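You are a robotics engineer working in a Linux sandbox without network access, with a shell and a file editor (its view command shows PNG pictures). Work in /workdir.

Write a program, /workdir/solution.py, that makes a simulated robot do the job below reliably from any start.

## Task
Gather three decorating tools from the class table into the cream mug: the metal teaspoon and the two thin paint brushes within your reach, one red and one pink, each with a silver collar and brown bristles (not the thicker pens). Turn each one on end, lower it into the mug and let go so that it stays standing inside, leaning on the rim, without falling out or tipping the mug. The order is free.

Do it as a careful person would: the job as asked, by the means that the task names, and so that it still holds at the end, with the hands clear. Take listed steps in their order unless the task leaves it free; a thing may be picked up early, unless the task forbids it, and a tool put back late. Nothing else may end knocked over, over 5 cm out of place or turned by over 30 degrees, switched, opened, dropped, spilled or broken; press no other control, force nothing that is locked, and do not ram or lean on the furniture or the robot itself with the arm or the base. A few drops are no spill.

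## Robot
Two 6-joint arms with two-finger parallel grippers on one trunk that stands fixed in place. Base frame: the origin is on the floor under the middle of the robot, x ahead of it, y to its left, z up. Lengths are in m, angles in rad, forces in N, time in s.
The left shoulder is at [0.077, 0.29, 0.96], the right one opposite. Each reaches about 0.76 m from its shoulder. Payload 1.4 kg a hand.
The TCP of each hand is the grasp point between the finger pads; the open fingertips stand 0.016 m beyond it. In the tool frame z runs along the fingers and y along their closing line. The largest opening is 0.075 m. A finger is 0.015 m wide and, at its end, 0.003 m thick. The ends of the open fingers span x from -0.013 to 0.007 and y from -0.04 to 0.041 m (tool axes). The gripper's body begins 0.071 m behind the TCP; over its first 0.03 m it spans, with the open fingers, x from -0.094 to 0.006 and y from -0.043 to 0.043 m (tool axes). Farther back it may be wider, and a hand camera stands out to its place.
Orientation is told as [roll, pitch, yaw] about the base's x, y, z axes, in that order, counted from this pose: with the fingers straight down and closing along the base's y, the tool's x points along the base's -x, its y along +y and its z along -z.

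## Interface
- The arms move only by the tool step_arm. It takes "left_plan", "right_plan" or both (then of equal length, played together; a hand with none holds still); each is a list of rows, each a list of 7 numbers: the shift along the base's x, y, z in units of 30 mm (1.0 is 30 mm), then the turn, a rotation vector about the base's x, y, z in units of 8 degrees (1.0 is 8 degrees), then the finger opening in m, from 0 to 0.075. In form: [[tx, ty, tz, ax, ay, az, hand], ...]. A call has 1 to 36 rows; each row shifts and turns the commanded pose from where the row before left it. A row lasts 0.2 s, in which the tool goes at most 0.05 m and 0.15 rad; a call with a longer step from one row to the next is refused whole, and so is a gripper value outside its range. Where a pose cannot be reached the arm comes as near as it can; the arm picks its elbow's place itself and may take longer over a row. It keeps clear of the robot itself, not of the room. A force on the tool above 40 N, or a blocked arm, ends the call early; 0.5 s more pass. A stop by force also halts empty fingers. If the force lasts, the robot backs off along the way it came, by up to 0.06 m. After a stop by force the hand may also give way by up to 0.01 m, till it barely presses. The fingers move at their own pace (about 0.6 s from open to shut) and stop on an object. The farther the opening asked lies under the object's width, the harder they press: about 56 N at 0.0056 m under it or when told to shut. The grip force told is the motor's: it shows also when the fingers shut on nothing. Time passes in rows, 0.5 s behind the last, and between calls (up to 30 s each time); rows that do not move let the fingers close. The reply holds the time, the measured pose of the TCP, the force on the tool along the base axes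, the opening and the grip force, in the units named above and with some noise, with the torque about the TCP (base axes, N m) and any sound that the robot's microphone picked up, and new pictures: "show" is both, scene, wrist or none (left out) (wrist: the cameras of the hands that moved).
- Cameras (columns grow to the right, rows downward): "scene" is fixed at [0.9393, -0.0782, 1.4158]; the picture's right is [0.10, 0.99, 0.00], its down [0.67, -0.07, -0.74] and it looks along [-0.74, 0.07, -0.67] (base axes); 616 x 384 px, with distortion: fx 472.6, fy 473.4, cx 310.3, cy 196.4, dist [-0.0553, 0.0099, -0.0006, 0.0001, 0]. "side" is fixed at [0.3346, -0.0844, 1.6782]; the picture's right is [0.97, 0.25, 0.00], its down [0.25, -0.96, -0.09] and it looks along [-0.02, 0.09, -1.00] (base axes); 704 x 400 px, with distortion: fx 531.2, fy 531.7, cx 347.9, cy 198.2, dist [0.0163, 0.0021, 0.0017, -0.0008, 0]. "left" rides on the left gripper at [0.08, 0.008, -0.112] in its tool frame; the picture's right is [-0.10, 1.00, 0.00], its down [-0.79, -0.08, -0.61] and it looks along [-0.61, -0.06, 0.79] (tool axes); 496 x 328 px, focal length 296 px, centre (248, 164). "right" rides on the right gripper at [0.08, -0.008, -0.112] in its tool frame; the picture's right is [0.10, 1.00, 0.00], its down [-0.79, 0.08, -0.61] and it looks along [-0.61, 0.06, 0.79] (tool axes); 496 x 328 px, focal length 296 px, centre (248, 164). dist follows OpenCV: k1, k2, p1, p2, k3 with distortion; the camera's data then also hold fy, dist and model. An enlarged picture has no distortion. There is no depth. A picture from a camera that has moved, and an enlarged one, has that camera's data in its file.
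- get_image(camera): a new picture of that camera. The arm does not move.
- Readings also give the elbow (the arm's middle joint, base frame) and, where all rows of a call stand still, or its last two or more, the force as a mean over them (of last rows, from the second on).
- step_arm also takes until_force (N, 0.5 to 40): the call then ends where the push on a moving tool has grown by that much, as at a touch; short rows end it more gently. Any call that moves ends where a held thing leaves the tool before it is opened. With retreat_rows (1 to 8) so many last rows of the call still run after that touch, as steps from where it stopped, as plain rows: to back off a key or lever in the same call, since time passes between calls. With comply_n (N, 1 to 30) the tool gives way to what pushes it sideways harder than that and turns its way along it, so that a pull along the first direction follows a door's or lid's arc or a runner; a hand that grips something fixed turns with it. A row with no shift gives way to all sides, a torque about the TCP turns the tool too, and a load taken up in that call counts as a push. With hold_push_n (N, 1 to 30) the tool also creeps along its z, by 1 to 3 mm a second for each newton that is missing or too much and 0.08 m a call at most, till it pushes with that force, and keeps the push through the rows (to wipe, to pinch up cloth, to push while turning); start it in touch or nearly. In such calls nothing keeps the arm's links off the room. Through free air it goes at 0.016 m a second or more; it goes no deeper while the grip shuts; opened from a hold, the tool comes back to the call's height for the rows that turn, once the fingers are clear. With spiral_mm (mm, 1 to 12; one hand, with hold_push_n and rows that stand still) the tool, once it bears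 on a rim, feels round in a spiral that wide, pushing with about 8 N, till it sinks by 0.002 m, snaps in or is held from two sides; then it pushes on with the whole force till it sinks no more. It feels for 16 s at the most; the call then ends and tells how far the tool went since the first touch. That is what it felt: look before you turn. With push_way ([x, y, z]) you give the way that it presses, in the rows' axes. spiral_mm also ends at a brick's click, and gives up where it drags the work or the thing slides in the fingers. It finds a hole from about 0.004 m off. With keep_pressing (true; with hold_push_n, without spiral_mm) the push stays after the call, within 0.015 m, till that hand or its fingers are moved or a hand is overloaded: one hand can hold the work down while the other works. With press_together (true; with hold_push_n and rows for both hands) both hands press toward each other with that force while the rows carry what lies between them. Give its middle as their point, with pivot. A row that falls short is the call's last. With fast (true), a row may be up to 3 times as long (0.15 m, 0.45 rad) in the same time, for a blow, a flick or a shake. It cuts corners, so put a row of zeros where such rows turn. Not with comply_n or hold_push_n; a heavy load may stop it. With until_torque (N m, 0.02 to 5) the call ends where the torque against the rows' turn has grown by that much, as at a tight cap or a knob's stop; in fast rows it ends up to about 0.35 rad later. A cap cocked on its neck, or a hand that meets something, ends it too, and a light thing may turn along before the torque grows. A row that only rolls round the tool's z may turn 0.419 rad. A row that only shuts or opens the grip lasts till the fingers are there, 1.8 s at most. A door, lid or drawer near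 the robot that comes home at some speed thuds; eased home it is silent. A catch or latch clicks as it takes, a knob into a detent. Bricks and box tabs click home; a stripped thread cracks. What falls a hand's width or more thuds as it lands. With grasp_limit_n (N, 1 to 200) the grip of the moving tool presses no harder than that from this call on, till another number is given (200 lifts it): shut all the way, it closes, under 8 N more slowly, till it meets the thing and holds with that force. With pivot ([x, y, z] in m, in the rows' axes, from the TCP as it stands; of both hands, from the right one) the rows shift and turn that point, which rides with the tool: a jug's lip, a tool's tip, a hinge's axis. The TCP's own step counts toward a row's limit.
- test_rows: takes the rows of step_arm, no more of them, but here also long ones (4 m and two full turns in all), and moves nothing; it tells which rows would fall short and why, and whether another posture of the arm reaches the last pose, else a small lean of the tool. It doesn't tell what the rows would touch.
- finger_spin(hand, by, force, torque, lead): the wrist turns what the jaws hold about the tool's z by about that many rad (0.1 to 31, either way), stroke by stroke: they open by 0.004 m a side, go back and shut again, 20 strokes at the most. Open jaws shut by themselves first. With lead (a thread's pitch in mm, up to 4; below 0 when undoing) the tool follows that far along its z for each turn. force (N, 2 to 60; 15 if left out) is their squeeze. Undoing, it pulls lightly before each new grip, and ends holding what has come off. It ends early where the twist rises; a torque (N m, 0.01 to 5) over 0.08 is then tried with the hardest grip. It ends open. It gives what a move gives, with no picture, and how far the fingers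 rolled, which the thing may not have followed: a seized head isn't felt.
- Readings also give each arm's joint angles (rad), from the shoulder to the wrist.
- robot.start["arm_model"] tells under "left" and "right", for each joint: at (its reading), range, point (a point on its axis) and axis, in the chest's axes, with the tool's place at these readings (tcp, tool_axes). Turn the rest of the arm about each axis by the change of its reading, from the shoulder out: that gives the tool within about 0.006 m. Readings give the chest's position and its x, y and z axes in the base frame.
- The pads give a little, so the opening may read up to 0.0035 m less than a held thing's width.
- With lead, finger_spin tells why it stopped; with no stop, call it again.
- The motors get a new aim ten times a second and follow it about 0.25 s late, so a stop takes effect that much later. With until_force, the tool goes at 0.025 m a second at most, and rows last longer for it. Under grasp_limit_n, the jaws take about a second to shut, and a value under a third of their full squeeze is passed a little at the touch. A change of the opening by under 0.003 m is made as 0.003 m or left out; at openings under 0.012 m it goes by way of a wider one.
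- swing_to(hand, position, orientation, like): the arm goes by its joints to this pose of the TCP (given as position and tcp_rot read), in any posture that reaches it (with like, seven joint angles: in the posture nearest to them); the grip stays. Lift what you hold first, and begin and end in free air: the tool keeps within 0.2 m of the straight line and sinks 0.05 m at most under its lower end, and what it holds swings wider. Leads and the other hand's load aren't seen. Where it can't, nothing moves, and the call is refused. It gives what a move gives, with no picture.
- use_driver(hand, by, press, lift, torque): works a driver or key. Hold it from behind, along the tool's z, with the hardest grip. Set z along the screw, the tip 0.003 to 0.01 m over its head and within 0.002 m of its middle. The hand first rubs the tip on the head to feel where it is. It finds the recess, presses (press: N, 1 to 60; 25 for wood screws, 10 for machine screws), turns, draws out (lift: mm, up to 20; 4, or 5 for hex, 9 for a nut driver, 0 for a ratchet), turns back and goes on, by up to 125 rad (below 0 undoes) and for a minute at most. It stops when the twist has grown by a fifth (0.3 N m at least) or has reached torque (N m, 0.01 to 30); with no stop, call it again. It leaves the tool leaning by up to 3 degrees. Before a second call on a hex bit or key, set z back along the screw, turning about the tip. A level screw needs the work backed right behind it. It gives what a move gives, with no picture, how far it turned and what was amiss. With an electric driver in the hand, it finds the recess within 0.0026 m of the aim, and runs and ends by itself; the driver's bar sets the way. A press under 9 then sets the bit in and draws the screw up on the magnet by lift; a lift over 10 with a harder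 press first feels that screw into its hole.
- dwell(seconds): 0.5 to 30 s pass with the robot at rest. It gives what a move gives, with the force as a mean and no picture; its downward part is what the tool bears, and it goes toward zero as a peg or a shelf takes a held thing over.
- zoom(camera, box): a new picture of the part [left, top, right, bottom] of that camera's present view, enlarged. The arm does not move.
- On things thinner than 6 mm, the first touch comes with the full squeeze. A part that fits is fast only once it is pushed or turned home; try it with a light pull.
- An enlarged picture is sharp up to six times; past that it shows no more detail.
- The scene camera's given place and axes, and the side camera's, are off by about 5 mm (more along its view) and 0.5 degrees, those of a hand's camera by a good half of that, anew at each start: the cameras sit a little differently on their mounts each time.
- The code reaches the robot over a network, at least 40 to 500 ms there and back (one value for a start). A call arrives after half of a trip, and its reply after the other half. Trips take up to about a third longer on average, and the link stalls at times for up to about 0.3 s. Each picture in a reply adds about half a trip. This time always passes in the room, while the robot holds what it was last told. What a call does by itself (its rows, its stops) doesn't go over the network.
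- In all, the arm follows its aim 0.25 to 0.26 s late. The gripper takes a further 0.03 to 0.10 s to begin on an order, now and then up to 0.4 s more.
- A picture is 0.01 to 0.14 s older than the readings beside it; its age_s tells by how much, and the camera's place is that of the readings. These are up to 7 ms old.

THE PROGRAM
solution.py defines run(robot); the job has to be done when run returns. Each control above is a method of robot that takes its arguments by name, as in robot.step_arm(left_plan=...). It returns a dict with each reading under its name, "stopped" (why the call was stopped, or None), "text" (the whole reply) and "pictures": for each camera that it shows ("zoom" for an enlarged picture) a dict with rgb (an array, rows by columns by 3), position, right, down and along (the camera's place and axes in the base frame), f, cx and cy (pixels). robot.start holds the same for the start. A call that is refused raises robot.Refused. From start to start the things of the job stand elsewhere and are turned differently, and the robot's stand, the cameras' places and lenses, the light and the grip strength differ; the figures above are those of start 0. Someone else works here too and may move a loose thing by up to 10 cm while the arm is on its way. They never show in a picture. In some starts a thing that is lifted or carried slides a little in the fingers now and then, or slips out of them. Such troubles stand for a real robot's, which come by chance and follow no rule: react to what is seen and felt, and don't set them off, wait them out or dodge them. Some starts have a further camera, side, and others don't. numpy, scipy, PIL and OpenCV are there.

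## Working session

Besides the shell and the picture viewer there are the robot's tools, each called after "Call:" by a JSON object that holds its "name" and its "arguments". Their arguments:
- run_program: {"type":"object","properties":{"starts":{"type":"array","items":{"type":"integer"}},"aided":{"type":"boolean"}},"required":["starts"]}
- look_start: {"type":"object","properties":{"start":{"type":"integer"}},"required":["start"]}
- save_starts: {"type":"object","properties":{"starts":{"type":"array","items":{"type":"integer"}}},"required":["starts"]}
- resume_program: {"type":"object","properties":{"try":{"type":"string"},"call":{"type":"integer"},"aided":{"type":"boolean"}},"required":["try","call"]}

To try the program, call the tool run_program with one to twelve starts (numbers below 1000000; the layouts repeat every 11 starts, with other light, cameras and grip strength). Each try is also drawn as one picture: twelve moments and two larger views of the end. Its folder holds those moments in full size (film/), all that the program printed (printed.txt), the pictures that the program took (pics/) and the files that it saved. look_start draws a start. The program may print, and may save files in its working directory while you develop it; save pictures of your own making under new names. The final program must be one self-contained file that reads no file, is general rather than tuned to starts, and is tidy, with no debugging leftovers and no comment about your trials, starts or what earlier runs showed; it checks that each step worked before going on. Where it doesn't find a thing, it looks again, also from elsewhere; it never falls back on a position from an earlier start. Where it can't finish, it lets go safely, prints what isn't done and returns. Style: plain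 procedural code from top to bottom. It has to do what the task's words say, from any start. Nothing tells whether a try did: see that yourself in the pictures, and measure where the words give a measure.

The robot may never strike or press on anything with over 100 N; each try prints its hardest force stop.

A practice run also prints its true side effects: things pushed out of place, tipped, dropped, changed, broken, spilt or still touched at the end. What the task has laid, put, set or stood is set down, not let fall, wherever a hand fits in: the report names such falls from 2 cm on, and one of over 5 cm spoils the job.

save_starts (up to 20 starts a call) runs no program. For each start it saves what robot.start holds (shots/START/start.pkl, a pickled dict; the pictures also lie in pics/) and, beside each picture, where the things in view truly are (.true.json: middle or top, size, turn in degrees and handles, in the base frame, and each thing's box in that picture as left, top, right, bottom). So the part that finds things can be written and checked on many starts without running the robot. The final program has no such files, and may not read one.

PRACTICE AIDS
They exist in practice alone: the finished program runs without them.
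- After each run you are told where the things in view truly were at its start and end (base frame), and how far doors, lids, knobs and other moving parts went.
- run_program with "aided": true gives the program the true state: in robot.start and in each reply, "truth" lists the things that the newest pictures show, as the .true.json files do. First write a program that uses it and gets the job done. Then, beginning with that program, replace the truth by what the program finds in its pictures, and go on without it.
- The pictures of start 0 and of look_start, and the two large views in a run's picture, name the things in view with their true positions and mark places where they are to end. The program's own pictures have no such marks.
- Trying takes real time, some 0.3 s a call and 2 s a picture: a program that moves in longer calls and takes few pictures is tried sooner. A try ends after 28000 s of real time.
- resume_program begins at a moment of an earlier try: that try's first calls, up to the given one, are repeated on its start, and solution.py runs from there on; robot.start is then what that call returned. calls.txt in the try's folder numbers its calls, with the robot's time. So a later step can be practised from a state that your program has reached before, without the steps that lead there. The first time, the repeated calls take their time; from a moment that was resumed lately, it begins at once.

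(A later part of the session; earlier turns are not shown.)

```bash
cd /workdir && cat src/a_core.py src/c_plan.py
```

```text
"""Stand the teaspoon and the two thin paint brushes in the cream mug.

The hands' cameras are first matched with the scene camera. Then each tool is found, pinched near one end,
turned on end over the mug, lowered to its floor and let go so that it tips against the rim. Every step is
checked in pictures or readings, and a step that has failed is tried again from a fresh look at the table.
"""
from functools import partial

import cv2
import numpy as np
from scipy.optimize import least_squares
from scipy.spatial.transform import Rotation

TABLE = 0.73
UP = np.array([0.0, 0.0, 1.0])
SIDE = {"left": 1, "right": -1}


# ---------------------------------------------------------------- geometry

def turn(vector):
    return Rotation.from_rotvec(vector).as_matrix()


def heading(angle):
    return np.stack([np.cos(angle), np.sin(angle), 0.0 * angle], -1)


def norm(vector):
    return np.linalg.norm(vector, axis=-1)


def grid(*values):
    """All combinations of the given values, one flat array for each."""
    return [a.ravel() for a in np.meshgrid(*values, indexing="ij")]


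def both_ways(extent, count):
    return np.linspace(-extent, extent, count)


def hand_axes(yaw, tilt, roll):
    """Tool axes that look along yaw, with the fingers tilted forward and rolled sideways."""
    angles = np.stack(np.broadcast_arrays(-tilt, roll, yaw), -1)
    return Rotation.from_euler("yxz", angles).as_matrix() @ np.diag([-1.0, 1.0, -1.0])


# -------------------------------------------------------------- kinematics
# Both arms are described by the same six angles: swing, shoulder, elbow, wrist pitch,
# wrist yaw and roll. All functions take batches.

UPPER_ARM, FOREARM, FOREARM_BEND, WRIST_LINK, SHOULDER_OUT = 0.264, 0.2522, 0.2408, 0.0739, 0.02
WRIST_TO_TCP = np.array([0.044, 0.0, 0.1665])
JOINT_LOW = np.radians([-100, -60, 24, -76, 14, -111])
JOINT_HIGH = np.radians([100, 105, 150, 76, 166, 111])
LOW_WEIGHT = np.array([1, 1, 0.2, 1, 1, 1])


def shoulder(hand):
    return np.array([0.06, 0.3 * SIDE[hand], 0.96])


def arm_corners(hand, q):
    """Places of the shoulder, the elbow and the two joints of the wrist, along the first axis."""
    swing, lift, elbow, pitch = np.moveaxis(q, -1, 0)[:4, ..., None]
    out = heading(swing[..., 0])
    links = (UPPER_ARM, lift), (FOREARM, lift + elbow - FOREARM_BEND), (WRIST_LINK, lift + elbow + pitch)
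    spans = [length * (np.sin(angle) * out + np.cos(angle) * UP) for length, angle in links]
    return np.cumsum([shoulder(hand) + SHOULDER_OUT * out] + spans, 0)


def tool_pose(hand, q):
    forearm_end, wrist = arm_corners(hand, q)[2:]
    link, across = (wrist - forearm_end) / WRIST_LINK, heading(q[..., 0] + np.pi / 2)
    yaw, roll = q[..., 4:5], q[..., 5:]
    z = np.sin(yaw) * link + np.cos(yaw) * across
    y = np.sin(yaw) * across - np.cos(yaw) * link
    x = np.cross(y, z)
    axes = np.stack([np.cos(roll) * x - np.sin(roll) * y, np.sin(roll) * x + np.cos(roll) * y, z], -1)
    return wrist + axes @ WRIST_TO_TCP, axes


def arm_points(hand, q):
    """Points along the middle of the arm, from the shoulder to the gripper's body."""
    corners = arm_corners(hand, q)
    corners = np.concatenate([corners, [corners[-1] + 0.09 * tool_pose(hand, q)[1][..., 2]]])
    shares = [np.linspace(a, b, count + 1)[1:] for a, b, count in zip(corners, corners[1:], (4, 4, 1, 2))]
    return np.moveaxis(np.concatenate(shares), 0, -2)


def joints_for(hand, position, axes):
    """Joint angles that give a tool pose; beyond reach, those of the stretched arm."""
    wrist = position - axes @ WRIST_TO_TCP - shoulder(hand)
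    swing = np.arctan2(wrist[..., 1], wrist[..., 0])
    out = np.einsum("...i,...ij->...j", heading(swing), axes)
    across = np.einsum("...i,...ij->...j", heading(swing + np.pi / 2), axes)
    link = np.arctan2(out[..., 2], axes[..., 2, 2]) % (2 * np.pi)
    reach = norm(wrist[..., :2]) - SHOULDER_OUT - WRIST_LINK * np.sin(link)
    rise = wrist[..., 2] - WRIST_LINK * np.cos(link)
    cosine = (reach ** 2 + rise ** 2 - UPPER_ARM ** 2 - FOREARM ** 2) / (2 * UPPER_ARM * FOREARM)
    bend = np.arccos(np.clip(cosine, -1, 1))
    lift = np.arctan2(reach, rise) - np.arctan2(FOREARM * np.sin(bend), UPPER_ARM + FOREARM * np.cos(bend))
    elbow = bend + FOREARM_BEND
    yaw = np.arccos(np.clip(across[..., 2], -1, 1))
    return np.stack([swing, lift, elbow, link - lift - elbow, yaw, np.arctan2(-across[..., 0], across[..., 1])], -1)


def joint_room(q):
    """Room of the tightest joint, negative outside its range. A nearly stretched elbow has little reach to give."""
    return np.minimum((q - JOINT_LOW) * LOW_WEIGHT, JOINT_HIGH - q).min(-1)


# ----------------------------------------------------------------- cameras
# A view is a picture with its camera's calibrated place ("at") and axes.

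def project(view, points):
    local = (np.asarray(points) - view["at"]) @ view["axes"]
    depth = np.maximum(local[..., 2], 1e-3)
    return np.stack([view["f"] * local[..., 0] / depth + view["cx"],
                     view["f"] * local[..., 1] / depth + view["cy"]], -1)


def on_plane(view, pixels, height):
    """Where the rays through the pixels meet a level plane."""
    pixels = np.asarray(pixels, float)
    local = np.stack([(pixels[..., 0] - view["cx"]) / view["f"], (pixels[..., 1] - view["cy"]) / view["f"],
                      np.ones(pixels.shape[:-1])], -1)
    rays = local @ view["axes"].T
    return view["at"] + rays * ((height - view["at"][2]) / np.minimum(rays[..., 2], -0.02))[..., None]


def sample(view, image, points):
    """Values of an image of the view at a two-dimensional array of points, and which of them it shows."""
    pixels = (project(view, points) - 0.5).astype(np.float32)
    shown = cv2.remap(view["clear"], pixels, None, cv2.INTER_NEAREST) > 0
    return cv2.remap(image, pixels, None, cv2.INTER_LINEAR, borderMode=cv2.BORDER_REPLICATE), shown


def plane_points(centre, half, spacing, height):
    """A square grid on a level plane: x grows with the column, y with the row."""
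    offsets = spacing * np.arange(-round(half / spacing), round(half / spacing) + 1)
    x, y = np.meshgrid(centre[0] + offsets, centre[1] + offsets)
    return np.stack([x, y, np.full_like(x, height)], -1)


def blur(image, sigma, mask=None):
    image = image.astype(np.float32)
    if mask is None:
        return cv2.GaussianBlur(image, (0, 0), sigma)
    weight = (mask if image.ndim == 2 else np.dstack([mask] * image.shape[2])).astype(np.float32)
    return blur(image * weight, sigma) / (blur(weight, sigma) + 1e-6)


def disc(radius):
    return cv2.getStructuringElement(cv2.MORPH_ELLIPSE, (2 * radius + 1, 2 * radius + 1))


# ---------------------------------------------------------- the hand's shape
# In the tool frame. The fingers are wedges: straight on the camera's side, sloping on the other.

FINGER_EDGE = np.array([[0.006, 0.016], [0.006, 0.0], [0.006, -0.015], [0.006, -0.03], [0.006, -0.045],
                        [-0.006, 0.016], [-0.014, 0.008], [-0.022, 0.0], [-0.032, -0.01], [-0.042, -0.02],
                        [-0.054, -0.03], [-0.072, -0.043], [-0.097, -0.051]])
CARRIAGE = np.stack(grid([-0.097, -0.065, -0.03, 0.006], [-0.046, -0.023, 0.0, 0.023, 0.046], [-0.056, -0.085]), -1)
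CAMERA_MOUNT = np.array([[0.03, 0.0, -0.118], [0.055, 0.0, -0.118], [0.075, 0.0, -0.118], [0.088, 0.0, -0.138]]
                        + [[x, y, z] for x, z in ((0.088, -0.107), (0.104, -0.123)) for y in (-0.02, 0.0, 0.02)])
WRIST = np.stack(grid([-0.075, -0.044, -0.013], [-0.03, 0.03], [-0.12, -0.16, -0.2]), -1)
WIDE_OPEN = 0.075


def finger_thickness(z):
    return np.interp(z, [-0.043, -0.009, 0.016], [0.027, 0.007, 0.003])


def finger_points(opening, sign):
    x, z = FINGER_EDGE.T
    faces = [np.stack([x, sign * (opening / 2 + share * finger_thickness(z)), z], -1) for share in (0, 1)]
    return np.concatenate(faces)


def hand_points(opening):
    return np.concatenate([finger_points(opening, 1), finger_points(opening, -1), CARRIAGE, CAMERA_MOUNT, WRIST])


def gap_to_box(points, low, high):
    outside = np.maximum(np.subtract(low, points), np.subtract(points, high))
    return norm(np.maximum(outside, 0)) + np.minimum(outside.max(-1), 0)


def gap_to_hand(position, axes, opening, points):
    """Distance of each of the points from the solid hand, for a batch of poses."""
    local = (points - position[..., None, :]) @ axes
    x, y, z = np.moveaxis(local, -1, 0)
    slope = np.interp(z, FINGER_EDGE[:4:-1, 1], FINGER_EDGE[:4:-1, 0])
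    beside = np.abs(y) - opening / 2 - finger_thickness(z)
    fingers = np.max([z - 0.016, -0.056 - z, x - 0.006, 0.7 * (slope - x), beside], 0)
    boxes = [gap_to_box(local, part.min(0), part.max(0)) for part in (CARRIAGE, CAMERA_MOUNT, WRIST)]
    return np.min([fingers] + boxes, 0)


def placed(position, axes, points):
    """Points of the tool frame in the base frame, for a batch of poses."""
    return position[..., None, :] + points @ np.swapaxes(axes, -1, -2)


# ------------------------------------------------------------- calibration
# The motors' angles and the cameras' mounts are all a little off. One error vector holds
# the scene camera's turn and shift and, for each arm, six joint offsets and its camera's
# turn and shift. Each hand picture of the table is matched with the scene camera's and refines it.

SCENE_ERROR = slice(0, 6)
JOINT_ERROR = {"left": slice(6, 12), "right": slice(18, 24)}
MOUNT_ERROR = {"left": slice(12, 18), "right": slice(24, 30)}
ARM_SPREAD = [0.012, 0.02, 0.02, 0.05, 0.04, 0.04] + [0.005] * 3 + [0.004] * 3
ERROR_SPREAD = np.array([0.008] * 3 + [0.006] * 3 + 2 * ARM_SPREAD)
JOINT_PLAY = np.radians([0.15, 0.2, 0.2, 0.35, 0.35, 0.3])
SHARPNESS = 0.00075
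FINGERTIPS = np.array([[0.0055, -0.0387, 0.0155], [0.0055, 0.0387, 0.0155]])


def read_joints(reply, hand):
    swing, lift, _, elbow, pitch, yaw, roll = reply[hand + "_joint angles"]
    side = SIDE[hand]
    return np.array([-side * swing, lift, elbow, pitch, np.pi / 2 - side * (yaw - np.pi / 2), side * roll])


def picture_axes(picture):
    return Rotation.from_matrix(np.stack([picture["right"], picture["down"], picture["along"]], -1)).as_matrix()


def make_rig(robot):
    """Everything that is known about the robot and the table."""
    rig = {"robot": robot, "reply": robot.start, "error": np.zeros(30), "doubt": np.diag(ERROR_SPREAD ** 2),
           "scene_at": np.array(robot.start["pictures"]["scene"]["position"]), "mount": {}, "cast": {}, "opening": {},
           "hands": list(SIDE), "mug": None, "standing": {}, "missed": {name: [] for name in LENGTH}}
    for hand in SIDE:
        picture = robot.start["pictures"][hand]
        position, axes = tool_pose(hand, read_joints(robot.start, hand))
        rig["mount"][hand] = ((picture["position"] - position) @ axes, axes.T @ picture_axes(picture))
        rig["opening"][hand] = float(np.clip(robot.start[hand + "_opening"], 0, WIDE_OPEN))
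    return rig


def true_joints(rig, hand):
    return read_joints(rig["reply"], hand) + rig["error"][JOINT_ERROR[hand]]


def calibrated(rig, view, error=None):
    """The view with its camera placed by the given, or else the present, calibration."""
    error = rig["error"] if error is None else error
    hand = view["camera"]
    if hand == "scene":
        slip = error[SCENE_ERROR]
        return dict(view, at=view["position"] + slip[3:], axes=turn(slip[:3]) @ view["given_axes"])
    slip = error[MOUNT_ERROR[hand]]
    position, axes = tool_pose(hand, view["joints"] + error[JOINT_ERROR[hand]])
    offset, mount_axes = rig["mount"][hand]
    return dict(view, at=position + axes @ (offset + slip[3:]), axes=axes @ turn(slip[:3]) @ mount_axes,
                tool=(position, axes))


def make_view(rig, camera, picture):
    """A calibrated view, with a mask of the pixels that a hand camera's own fingers leave clear."""
    clear = picture.get("filled", np.ones(picture["rgb"].shape[:2])).astype(np.uint8)
    view = dict(picture, camera=camera, given_axes=picture_axes(picture), clear=clear, cast=rig["cast"].get(camera),
                rgb=picture["rgb"].astype(np.float32))
    if camera != "scene":
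        view["joints"] = read_joints(rig["reply"], camera)
    view = calibrated(rig, view)
    if camera != "scene":
        opening = rig["reply"][camera + "_opening"]
        for part in (finger_points(opening, 1), finger_points(opening, -1), CARRIAGE * [1, 1.6, 1]):
            outline = cv2.convexHull(project(view, placed(*view["tool"], part)).astype(np.int32))
            cv2.fillConvexPoly(view["clear"], outline, 0)
        view["clear"] = cv2.erode(view["clear"], disc(3))
    return view


def hand_view(rig, hand):
    step(rig, hand, [still(rig["opening"][hand])], show="wrist")
    return make_view(rig, hand, rig["reply"]["pictures"][hand])


def stitched(tiles):
    """Enlarged pictures from one camera joined into one, with their exposures evened out."""
    size, f = np.array(tiles[0]["rgb"].shape[1::-1]), tiles[0]["f"]
    corners = np.array([(np.outer([0, 1], size) - [tile["cx"], tile["cy"]]) * f / tile["f"] for tile in tiles])
    low = corners.min((0, 1))
    width, height = np.ceil(corners.max((0, 1)) - low).astype(int)
    ramp = np.outer(*(np.minimum(np.arange(n), np.arange(n)[::-1]) + 0.5 for n in size[::-1]))
    total, weight = np.zeros((height, width, 3), np.float32), np.zeros((height, width, 1), np.float32)
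    for tile, corner in zip(tiles, corners):
        scale = f / tile["f"]
        placing = np.c_[scale * np.eye(2), corner[0] - low + (scale - 1) / 2]
        rgb = cv2.warpAffine(tile["rgb"].astype(np.float32), placing, (width, height), borderMode=cv2.BORDER_REPLICATE)
        share = cv2.warpAffine(ramp.astype(np.float32), placing, (width, height))[..., None]
        both = (share * weight)[..., 0] > 0
        gain = np.median((total[both] / weight[both] + 1) / (rgb[both] + 1), 0) if both.any() else 1
        total, weight = total + gain * rgb * share, weight + share
    rgb = np.where(weight > 0.1, total / (weight + 1e-6), np.median(tiles[0]["rgb"], (0, 1)))
    return dict(tiles[0], rgb=rgb, cx=-low[0], cy=-low[1], filled=weight[..., 0] > 0.1)


def scene_view(rig, points):
    """A sharp picture from the scene camera that covers the points, as far as it sees them."""
    whole = make_view(rig, "scene", rig["robot"].start["pictures"]["scene"])
    size, pixels = np.array(whole["rgb"].shape[1::-1]), project(whole, points)
    part = size / np.clip(norm(points.mean(0) - whole["at"]) / whole["f"] / SHARPNESS, 1, 6)
    spare = np.maximum(part - np.ptp(pixels, axis=0), 0) / 2
    first, last = np.clip([pixels.min(0) - spare, pixels.max(0) + spare - part], 0, size - part)
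    counts = np.ceil((last - first) / (0.88 * part) - 0.05).astype(int) + 1
    corners = np.stack(grid(*map(np.linspace, first, last, counts)), -1)
    tiles = [rig["robot"].zoom(camera="scene", box=np.r_[corner, corner + part].tolist())["pictures"]["zoom"]
             for corner in corners]
    return make_view(rig, "scene", stitched(tiles))
< truncated lines 316-494 >
...0)
        shaft = tail + np.linspace(0, LENGTH[name], 24)[:, None] * way
        points = np.vstack([points, shaft, shaft[-5] + aside, shaft[-5] - aside])
    return points[points[:, 2] > lowest]


def mug_top(rig):
    return standing_points(rig, MUG_RIM)[:, 2].max(initial=MUG_RIM)


def crowding(rig, hand, position, axes, opening):
    """Cost of poses for coming near the joints' limits, the trunk, the mug and what stands in it.

    All places where the handle could be cost a little, in case it was not seen where it is.
    """
    wall = [MUG_OUTER * AROUND[::2] + height * UP for height in np.linspace(0.025, MUG_RIM - TABLE, 5)]
    mug, handles = rig["mug"] + np.vstack(wall + [rig["handle"]]), rig["mug"] + HANDLES[::2, 5::2].reshape(-1, 3)
    to_mug, to_tools, to_handles = (gap_to_hand(position, axes, opening, points).min(-1, initial=1)
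                                    for points in (mug, standing_points(rig, MUG_RIM), handles))
    to_trunk = gap_to_box(placed(position, axes, hand_points(opening)), *CROSSBAR).min(-1)
    return (np.minimum(shortfall(joint_room(joints_for(hand, position, axes)), 0.08), 2)
            + 8 * shortfall(to_trunk, 0.035) + 12 * shortfall(to_mug, 0.016) + 20 * shortfall(to_tools - 0.004, 0.022)
            + np.minimum(shortfall(to_handles, 0.016), 2))


def blocking(rig, points, spot):
    """Cost of sets of an arm's points for coming between the scene camera and a spot."""
    sight = rig["scene_at"] - spot
    share = np.clip((points - spot) @ sight / (sight @ sight), 0, 1)
    return np.minimum(shortfall(norm(points - spot - share[..., None] * sight).min(-1) - 0.05, 0.05), 1)


def headroom(points):
    """Height of points over the things on the table, which may be taller beside the work area."""
    return points[..., 2] - CLUTTER_TOP - 0.13 * soft(np.abs(points[..., 1]), 0.42, 0.52)


def parking_place(rig, hand):
    """Joint angles that keep the arm out of the other one's way and out of the scene camera's view."""
    usual = np.radians([68 * SIDE[hand], -5, 85, 65, 90, 0])
    swings = SIDE[hand] * np.arange(-60, 31, 15)
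    changes = grid(swings, [-40, -30, -15, 0, 15, 30], [-45, -20, 0, 20, 40], [-30, 0], [0], [0])
    q = usual + np.radians(np.stack(changes, -1))
    fingers_and_camera = placed(*tool_pose(hand, q), np.array([[0, 0, -0.02], [0.08, 0, -0.12]]))
    points = np.concatenate([arm_points(hand, q), fingers_and_camera], 1)
    hidden = np.mean([blocking(rig, points, spot) for spot in SEARCH_SPOTS], 0)
    in_front = np.minimum(points[..., 0] - 0.22, 0.5 - SIDE[hand] * points[..., 1]).max(1)
    cost = (20 * hidden + 0.3 * norm(q - usual) + 5 * shortfall(norm(points - rig["scene_at"]).min(1), 0.25)
            + 20 * np.maximum(in_front, 0) + 100 * np.maximum(CLUTTER_TOP + 0.2 - points[..., 2].min(1), 0))
    return q[cost.argmin()]


def pick_pose(pick):
    """The hand's pose with its fingertips on the table, and the grip that it gets there."""
    tail, way, by_head, tilt, roll = (pick[key] for key in ("tail", "way", "by_head", "tilt", "roll"))
    length, hold = LENGTH[pick["name"]], HOLDS[pick["hold"]]
    foot, rise = (tail, way) if by_head else (tail + length * way, -way)
    ahead = -np.sign(tilt) * rise
    axes = hand_axes(np.arctan2(ahead[1], ahead[0]), tilt, roll)
    position = tail + hold["at"] % length * way - axes @ [0.005 * np.sign(tilt), 0, 0.016]
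    position -= (tail[2] - TABLE) * np.cross(ahead, axes[:, 1]) / np.cos(roll)
    return position, axes, {"foot": (foot - position) @ axes, "rise": rise @ axes, "up": pick["up"] @ axes,
                            "by_head": by_head, "open": hold["open"]}


def hover_place(pick, axes):
    """Where the hand's camera has the whole tool in view before the fingers."""
    return middle_of(pick["name"], pick) - axes @ IN_VIEW


def nearest_joints(hand, position, axes):
    """Joint angles within their ranges for a pose; where it is out of reach, the hand keeps its height and leans."""
    q = joints_for(hand, position, axes)
    if joint_room(q) >= 0:
        return q

    def misfit(angles):
        place, turned = tool_pose(hand, angles)
        return np.r_[(place - position) * [10, 10, 100], (turned - axes).ravel()]

    return least_squares(misfit, np.clip(q, JOINT_LOW + 0.01, JOINT_HIGH - 0.01), bounds=(JOINT_LOW, JOINT_HIGH)).x


def insertion(rig, grip, axes, shift, heights):
    """The hand's places while the tool's foot sinks to each of the heights, its shaft staying inside the rim."""
    rise, heights = axes @ grip["rise"], np.asarray(heights)[:, None, None]
    slant = rise / rise[:, 2:] * [1, 1, 0]
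    feet = rig["mug"] * [1, 1, 0] + shift + heights * UP - slant * np.maximum(MUG_RIM - heights, 0) / 2
    return feet - axes @ grip["foot"], feet


def backing_off(axes):
    """The shift that takes the open fingers off a tool that they have let go."""
    return 0.015 * UP - 0.03 * axes[..., 2]


def tangling(rig, feet, rises, half_width):
    """Cost of stances for coming near the mug's wall, or near the other tools while going in and tipping to the rim."""
    lean = norm(rises[:, :2])
    toward = rises * [1, 1, 0] / lean[:, None]
    at_rim = feet + rises * ((MUG_RIM - feet[:, 2]) / rises[:, 2])[:, None]
    outmost = np.maximum(norm((feet - rig["mug"])[:, :2]) + half_width, norm((at_rim - rig["mug"])[:, :2]) + 0.004)
    cost = 3 * shortfall(MUG_INNER - outmost, 0.016) + 4 * shortfall(lean, 0.25) * bool(rig["standing"])
    others = standing_points(rig, 0) - feet[:, None]
    to_go = MUG_INNER - 0.004 - np.sum((at_rim - rig["mug"]) * toward, 1)
    for share, weight in ((0, 2), (0.5, 1), (1, 1)):
        shaft = at_rim + share * to_go[:, None] * toward - feet
        apart = norm(np.cross(others, shaft[:, None])).min(-1, initial=1) / norm(shaft) - half_width - 0.004
        cost += weight * shortfall(apart, 0.014)
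    landing = at_rim + to_go[:, None] * toward
    return cost + 4 * shortfall(norm(standing_points(rig, MUG_RIM) - landing[:, None]).min(-1, initial=1), 0.045)


def plan_release(rig, hand, name, grip):
    """The best way to stand a held tool in the mug: its cost, the hand's axes and the shift from the mug's middle."""
    lean, toward, spin = np.radians(grid([5, 11, 17, 23], np.arange(0, 360, 30), np.arange(0, 360, 8)))
    upright = Rotation.align_vectors([UP], [grip["rise"]])[0].as_matrix()
    axes = turn(lean[:, None] * heading(toward + np.pi / 2)) @ turn(spin[:, None] * UP) @ upright
    heights = [MUG_FLOOR + DROP, MUG_RIM - 0.03, mug_top(rig) + 0.02]
    places, _ = insertion(rig, grip, axes, 0, heights)
    q = joints_for(hand, places, np.broadcast_to(axes, places.shape + (3,)))
    room = joint_room(q).min(0)
    hidden = sum(blocking(rig, arm_points(hand, q[stage]), rig["mug"] + (height - TABLE) * UP)
                 for stage, height in ((0, MUG_RIM), (2, MUG_RIM), (2, heights[2] + 0.05)))
    hidden += 3 * shortfall(side_on(rig["scene_at"], rig["mug"] + 0.18 * UP, axes @ grip["rise"]), 0.5)
    shifts = np.vstack([[0, 0, 0], 0.012 * AROUND[::6]])
    index, shift = grid(np.nonzero(room > 0)[0], np.arange(len(shifts)))
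    if not len(index):
        return np.inf, None, None
    axes, shift = axes[index], shifts[shift]
    places, feet = insertion(rig, grip, axes, shift, heights)
    half_width = 0.012 if name == "teaspoon" and not grip["by_head"] else 0.004
    cost = (tangling(rig, feet[0], axes @ grip["rise"], half_width) + 2 * lean[index] + 20 * norm(shift)
            + shortfall(room[index], 0.08) + hidden[index])
    best = np.argsort(cost)[:500]
    passed = places[0], places[1], places[0] + backing_off(axes)
    cost = cost[best] + 2 * np.max([crowding(rig, hand, place[best], axes[best], grip["open"]) for place in passed], 0)
    lowest = placed(places[0][best], axes[best], hand_points(0))[..., 2].min(1)
    cost += 4 * shortfall(lowest - TABLE - 0.03, 0.06)
    return cost.min(), axes[best[cost.argmin()]], shift[best[cost.argmin()]]


def pick_cost(rig, pick):
    """Cost of a pick for the poses that it goes through and for how securely it grips."""
    position, axes, grip = pick_pose(pick)
    hover = hover_place(pick, axes)
    places = np.vstack([position, np.linspace(position + 0.04 * UP, hover, 5), position + 0.09 * UP])
    axes = np.array([axes] * len(places))
    room = joint_room(joints_for(pick["hand"], places[:2], axes[:2])).min()
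    if room < 0.02:
        return np.inf
    tilt, rolled = pick["tilt"], np.degrees(pick["roll"]) / HOLDS[pick["hold"]]["roll"]
    tilted = 10 * max(tilt - 0.3, 0) ** 2 if tilt > 0 else 1.5 + 20 * tilt ** 2
    insecure = 2.5 * rolled ** 2 + tilted + (pick["hold"] in ("bowl", "tail"))
    return crowding(rig, pick["hand"], places, axes, grip["open"]).max() + 6 * shortfall(room, 0.07) + insecure


def pick_options(rig, name, pose, holds, spent):
    """Costs and picks for each hand, hold and tilt at its best roll, cheapest first; spent holds cost more."""
    options = []
    for hand in rig["hands"]:
        for by_head, hold in zip((False, True), holds):
            for tilt in np.radians([10, 17, 24, 31, 38, 45, -10, -17, -24]):
                picks = [dict(pose, name=name, hand=hand, hold=hold, by_head=by_head, tilt=tilt, roll=roll)
                         for roll in both_ways(np.radians(HOLDS[hold]["roll"]), 11)]
                costs = [pick_cost(rig, pick) for pick in picks]
                options.append((min(costs) + 2 * spent.count((hand, hold)), picks[np.argmin(costs)]))
    return sorted(options, key=lambda option: option[0])


def free_places(rig, name, tail, way):
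    """Tails and ways near a lying tool where the table is bare."""
    view, length = calibrated(rig, rig["survey"]), LENGTH[name]
    colours = balanced(view)
    busy = np.maximum(soft(colours.min(2), -0.35, -0.6), soft(colours[..., 0] - colours[..., 2], 0.15, 0.3))
    x, y, angle = grid(both_ways(0.15, 11), both_ways(0.15, 11), both_ways(np.pi / 2, 11))
    ways = heading(np.arctan2(way[1], way[0]) + angle)
    tails = tail + length / 2 * (way - ways) + np.c_[x, y, 0 * x]
    along, aside = grid(np.linspace(-0.015, length + 0.015, 18), both_ways(0.02, 7))
    points = tails[:, None] + along[:, None] * ways[:, None] + aside[:, None] * np.cross(UP, ways)[:, None]
    values, seen = sample(view, busy, points)
    own = norm(points - tail - np.clip((points - tail) @ way, 0, length)[..., None] * way) < 0.018
    blocked = np.where(own, 0, np.where(seen & past_mug(view, rig["mug"], points), values, 1)).mean(1) > 0.04
    blocked |= norm((points - rig["mug"])[..., :2]).min(1) < MUG_OUTER + 0.02
    return tails[~blocked], ways[~blocked]


def plan_shift(rig, name, pose, spent):
    """A pick by the middle that lays the tool down where it is easier to take, with the cost of both picks."""
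    holds = holds_of(name)
    first_cost, first = pick_options(rig, name, pose, 2 * holds[2:], spent)[0]
    seconds = [dict(first, hand=hand, hold=hold, by_head=by_head, tilt=0.54, roll=0.0)
               for hand in rig["hands"] for by_head, hold in zip((False, True), holds)]
    releases = [plan_release(rig, second["hand"], name, pick_pose(second)[2])[0] for second in seconds]
    best, lowest = None, np.inf
    for tail, way in zip(*free_places(rig, name, pose["tail"], pose["way"])):
        laid = {"tail": tail, "way": way}
        distance = norm(middle_of(name, laid) - middle_of(name, pose))
        cost = first_cost + pick_cost(rig, dict(first, **laid)) / 2 + 5 * distance
        if cost < lowest:
            cost += min(pick_cost(rig, dict(second, **laid)) + release for second, release in zip(seconds, releases))
        if cost < lowest:
            best, lowest = dict(first, laid=laid), cost
    return lowest, best


def plan_pick(rig, name, pose, spent):
    """The best pick for taking a lying tool to the mug, or else for laying it down nearer; None if there is none."""
    best, lowest = None, TOO_COSTLY
    for cost, pick in pick_options(rig, name, pose, holds_of(name)[:2], spent):
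        if cost < lowest:
            cost += plan_release(rig, pick["hand"], name, pick_pose(pick)[2])[0]
        if cost < lowest:
            best, lowest = pick, cost
    if lowest > AWKWARD:
        cost, pick = plan_shift(rig, name, pose, spent)
        if cost + 3 < lowest:
            return pick
    return best


def gap_to_cylinder(points, centre, radius, top):
    out, above = norm(points[..., :2] - centre[:2]) - radius, points[..., 2] - top
    return np.where((out > 0) & (above > 0), np.hypot(out, above), np.maximum(out, above))


def route(rig, hand, goal, load=None):
    """Joint waypoints to the goal that keep the hand and its load over the things on the table."""
    start = true_joints(rig, hand)
    body = hand_points(rig["opening"][hand])
    share = np.linspace(0, 1, 21)[:, None]
    bends = np.sin(np.pi * share * [1, 2, 3, 4])
    tools = standing_points(rig, MUG_RIM)

    def path(values):
        return start + share * (goal - start) + bends @ values.reshape(-1, 6)

    def misfit(values):
        q = path(values)
        poses = tool_pose(hand, q)
        points = placed(*poses, body if load is None else np.vstack([body, load]))
        gaps = [headroom(points), gap_to_box(points, *CROSSBAR) - 0.025]
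        if rig["mug"] is not None:
            gaps.append(gap_to_cylinder(points, rig["mug"], 0.08, tools[:, 2].max(initial=MUG_RIM)))
        terms = [values * np.repeat([1, 2, 3, 4], 6), 100 * np.maximum(0.015 - np.min(gaps, -1), 0),
                 300 * np.maximum(0.025 - gap_to_hand(*poses, rig["opening"][hand], tools), 0),
                 100 * np.minimum(joint_room(q), 0)]
        if load is not None:
            middle = points[:, len(body):].mean(1)
            terms.append(8 * (middle - middle[0] - share * (middle[-1] - middle[0])))
        return np.concatenate([term.ravel() for term in terms])

    return path(least_squares(misfit, np.zeros(24), max_nfev=25).x)[1:]


def viewpoint(rig, hand, spot, roll=None):
    """Joint angles from which the hand's camera looks down on a spot, or None."""
    yaw, tilt, lean, distance = grid(np.radians(np.arange(0, 360, 12)), np.radians([-25, -15, -5, 5, 15, 25]),
                                     np.radians([-15, 0, 15]), [0.24, 0.29, 0.34])
    axes = hand_axes(yaw, tilt, lean)
    sight = axes @ [-0.45, 0, 0.893]
    position = spot - axes @ rig["mount"][hand][0] - distance[:, None] * sight
    q = joints_for(hand, position, axes)
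    points = placed(position, axes, hand_points(WIDE_OPEN))
    free = (joint_room(q) > 0.03) & (headroom(points).min(1) > 0.04) & (gap_to_box(points, *CROSSBAR).min(1) > 0.04)
    if rig["mug"] is not None:
        free &= gap_to_cylinder(points, rig["mug"], 0.08, mug_top(rig)).min(1) > 0.025
    effort = np.abs(q[:, 5] - roll) if roll is not None else 0.1 * norm(q - true_joints(rig, hand))
    cost = effort + 5 * (1 + sight[:, 2]) + 2 * distance
    return q[free][cost[free].argmin()] if free.any() else None
```

```bash
cd /workdir && sed -n 312,455p src/a_core.py; sed -n 1,45p src/c_plan.py
```

```text
    corners = np.stack(grid(*map(np.linspace, first, last, counts)), -1)
    tiles = [rig["robot"].zoom(camera="scene", box=np.r_[corner, corner + part].tolist())["pictures"]["zoom"]
             for corner in corners]
    return make_view(rig, "scene", stitched(tiles))


def refine(rig, misfit):
    """Fold a measurement into the calibration, unless it disagrees with what is known."""
    root = np.linalg.cholesky(rig["doubt"])
    fit = least_squares(lambda v: np.r_[v, misfit(rig["error"] + root @ v)], np.zeros(30), method="lm")
    if norm(fit.x) > 7:
        return False
    rig["error"] = rig["error"] + root @ fit.x
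    rig["doubt"] = root @ np.linalg.inv(fit.jac.T @ fit.jac) @ root.T
    return True


def texture(view, points):
    """Fine pattern of the table, free of the cameras' brightness, and where it is seen."""
    colours, seen = sample(view, view["rgb"], points)
    light = np.log(colours.mean(2) + 10)
    return np.tanh((blur(light, 1, seen) - blur(light, 5, seen)) / 0.05) * seen, seen


def table_matches(rig, view, spacing, reach):
    """Pairs of table points, as the hand camera and as the scene camera place the same patch."""
    middle = on_plane(view, [view["cx"], view["cy"] / 2], TABLE)
    points = plane_points(middle, 0.22 + reach * spacing, spacing, TABLE)
    own, seen = texture(view, points)
    known, _ = texture(calibrated(rig, rig["survey"]), points)
    patch = 13
    seen &= norm(points - view["at"]) < 4 * (view["at"][2] - TABLE)
    seen = cv2.erode(seen.astype(np.uint8), np.ones((2 * patch + 5, 2 * patch + 5)))
    places = np.arange(patch + reach, len(points) - patch - reach, 8)
    pairs = []
    for row, col in zip(*grid(places, places)):
        if not seen[row, col]:
            continue
        piece = own[row - patch:row + patch + 1, col - patch:col + patch + 1]
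        area = known[row - patch - reach:row + patch + reach + 1, col - patch - reach:col + patch + reach + 1]
        fit = cv2.matchTemplate(area, piece, cv2.TM_CCOEFF_NORMED)
        _, best, _, (x, y) = cv2.minMaxLoc(fit)
        if best < 0.55 or not (1 < x < 2 * reach - 1 and 1 < y < 2 * reach - 1):
            continue
        near = fit[y - 2:y + 3, x - 2:x + 3]
        if best - max(near[::4].max(), near[:, ::4].max()) < 0.03:
            continue
        fine = [(a - b) / (2 * (a + b - 2 * best) - 1e-9) for a, b in (near[2, 1:4:2], near[1:4:2, 2])]
        pairs.append([points[row, col], points[row, col] + spacing * np.r_[np.add([x, y], fine) - reach, 0]])
    return np.reshape(pairs, (-1, 2, 3))


def register(rig, view, coarse=False):
    """Refine the calibration with a hand view of the table. Gives the corrected view, or None."""
    joints = JOINT_ERROR[view["camera"]]
    rig["doubt"][joints, joints] += np.diag(JOINT_PLAY ** 2)
    before = rig["error"], rig["doubt"]
    scene = calibrated(rig, rig["survey"])
    for spacing, reach in ([(0.002, 32)] if coarse else []) + [(0.001, 14), (0.001, 5)]:
        view, scene = calibrated(rig, view), calibrated(rig, scene)
        pairs = table_matches(rig, view, spacing, reach)
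        rig["error"], rig["doubt"] = before
        if len(pairs) < 12:
            return None
        _, agree = cv2.findHomography(pairs[:, 0, :2] / spacing, pairs[:, 1, :2] / spacing, cv2.RANSAC, 1.2)
        if agree is None or np.count_nonzero(agree) < 12:
            return None
        pairs = pairs[agree.ravel() > 0]
        own, known = project(view, pairs[:, 0]), project(scene, pairs[:, 1])
        noise = 0.5 * spacing * np.sqrt(len(pairs) / 12)

        def misfit(error):
            apart = (on_plane(calibrated(rig, view, error), own, TABLE)
                     - on_plane(calibrated(rig, scene, error), known, TABLE))
            return apart[:, :2].ravel() / noise

        if not refine(rig, misfit):
            return None
    return calibrated(rig, view)


def register_fingertips(rig, views):
    """Find the open fingertips in several views of one hand camera and refine its mount."""
    brightest = np.max([blur(view["rgb"].max(2), 0.6) for view in views], 0)
    view, found = calibrated(rig, views[-1]), []
    for col, row in project(view, placed(*view["tool"], FINGERTIPS)).astype(int):
        window = brightest[row - 24:row + 32, col - 24:col + 24]
        window = cv2.resize(window, None, fx=4, fy=4, interpolation=cv2.INTER_CUBIC)
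        dark = window < (np.percentile(window, 3) + np.percentile(window, 70)) / 2
        _, labels = cv2.connectedComponents(cv2.morphologyEx(dark.astype(np.uint8), cv2.MORPH_OPEN, disc(4)))
        rows, cols = np.nonzero(labels == np.bincount(labels[-1], labels[-1] > 0).argmax())
        found.append([col - 24 + (cols[rows < rows.min() + 5].mean() + 0.5) / 4, row - 24 + rows.min() / 4])

    def misfit(error):
        moved = calibrated(rig, view, error)
        return (project(moved, placed(*moved["tool"], FINGERTIPS)) - found).ravel() / 0.6

    return refine(rig, misfit)


# ------------------------------------------------------------------ motion

ROW_SHIFT, ROW_TURN = 0.03, np.radians(8)


def still(opening):
    return [0.0] * 6 + [opening]


def step(rig, hand, rows, **options):
    """Play rows on one arm; gives the reason for a stop, or None."""
    rows = np.array(rows, float).tolist()
    for first in range(0, len(rows), 36):
        try:
            rig["reply"] = rig["robot"].step_arm(**{hand + "_plan": rows[first:first + 36]}, **options)
        except rig["robot"].Refused as refusal:
            return f"the move was refused: {refusal}"
        if rig["reply"]["stopped"]:
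            return rig["reply"]["stopped"]
    return None


def turns_between(axes):
    return Rotation.from_matrix(axes[1:] @ np.swapaxes(axes[:-1], 1, 2)).as_rotvec()


def follow(rig, hand, waypoints, pace=0.04, **options):
    """Move through true joint positions, by at most pace metres a row."""
    corners = np.vstack([true_joints(rig, hand), waypoints])
    path = np.concatenate([np.linspace(a, b, 30) for a, b in zip(corners, corners[1:])])
    positions, axes = tool_pose(hand, path)
    effort = np.maximum(norm(np.diff(positions, axis=0)) / pace, norm(turns_between(axes)) / min(5 * pace, 0.13))
    progress = np.r_[0, np.cumsum(effort)]
    marks = np.linspace(0, progress[-1], int(progress[-1]) + 2)
    path = np.stack([np.interp(marks, progress, joint) for joint in path.T], -1)
    positions, axes = tool_pose(hand, path - rig["error"][JOINT_ERROR[hand]])
    openings = np.full(len(path) - 1, rig["opening"][hand])
    rows = np.c_[np.diff(positions, axis=0) / ROW_SHIFT, turns_between(axes) / ROW_TURN, openings]
    return step(rig, hand, rows, **options)


def set_opening(rig, hand, opening):
    rig["opening"][hand] = opening
    return step(rig, hand, [still(opening)] * 2)
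# ---------------------------------------------------------------- planning
# A tool is taken near one end, with the rest of it under the sloping side of the fingers,
# so that it hangs down when the hand comes to the mug from the side. A grip tells where
# the tool lies in the hand: its free end ("foot") and the way from there to its other end ("rise").

CROSSBAR = ([-0.03, -0.41, 0.83], [0.2, 0.41, 0.89])
CLUTTER_TOP = TABLE + 0.09
IN_VIEW = np.array([-0.04, 0.0, 0.13])
SEARCH_SPOTS = np.stack(grid([0.32, 0.48, 0.64], [-0.36, -0.12, 0.12, 0.36], [TABLE]), -1)
DROP = 0.005
AWKWARD, TOO_COSTLY = 8, 30

# Where a tool may be pinched: the distance from its tail (from its head if negative), the fingers'
# openings on the way down and just before they close, the widths that a good grip reads, and how far
# the hand may be rolled before its higher finger passes over the tool.
HOLDS = {"handle": {"at": 0.028, "open": 0.024, "near": 0.013, "widths": (0.0055, 0.0095), "roll": 7},
         "bowl": {"at": -0.022, "open": 0.046, "near": 0.034, "widths": (0.024, 0.03), "roll": 10},
         "neck": {"at": 0.075, "open": 0.024, "near": 0.013, "widths": (0.001, 0.007), "roll": 35},
         "tail": {"at": 0.018, "open": 0.024, "near": 0.013, "widths": (0.0015, 0.0075), "roll": 14},
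         "collar": {"at": -0.022, "open": 0.024, "near": 0.013, "widths": (0.002, 0.0075), "roll": 20},
         "belly": {"at": -0.045, "open": 0.024, "near": 0.013, "widths": (0.002, 0.0085), "roll": 27}}


def shortfall(gap, wanted):
    """0 where the gap is as wide as wanted, 1 where it is gone, and steeply more beyond."""
    return (np.maximum(wanted - gap, 0) / wanted) ** 2


def holds_of(name):
    """The holds by the tail, by the head and by the middle."""
    return ("handle", "bowl", "neck") if name == "teaspoon" else ("tail", "collar", "belly")


def standing_points(rig, lowest):
    """Points of the tools that already stand in the mug."""
    points = np.zeros((0, 3))
    for name, tool in rig["standing"].items():
        tail, way = ends(name, rig["mug"] + tool["foot"], tool["rise"], tool["by_head"])
        aside = heading(np.arctan2(way[1], way[0]) + np.pi / 2) * (0.011 if name == "teaspoon" else 0)
        shaft = tail + np.linspace(0, LENGTH[name], 24)[:, None] * way
        points = np.vstack([points, shaft, shaft[-5] + aside, shaft[-5] - aside])
    return points[points[:, 2] > lowest]


def mug_top(rig):
```

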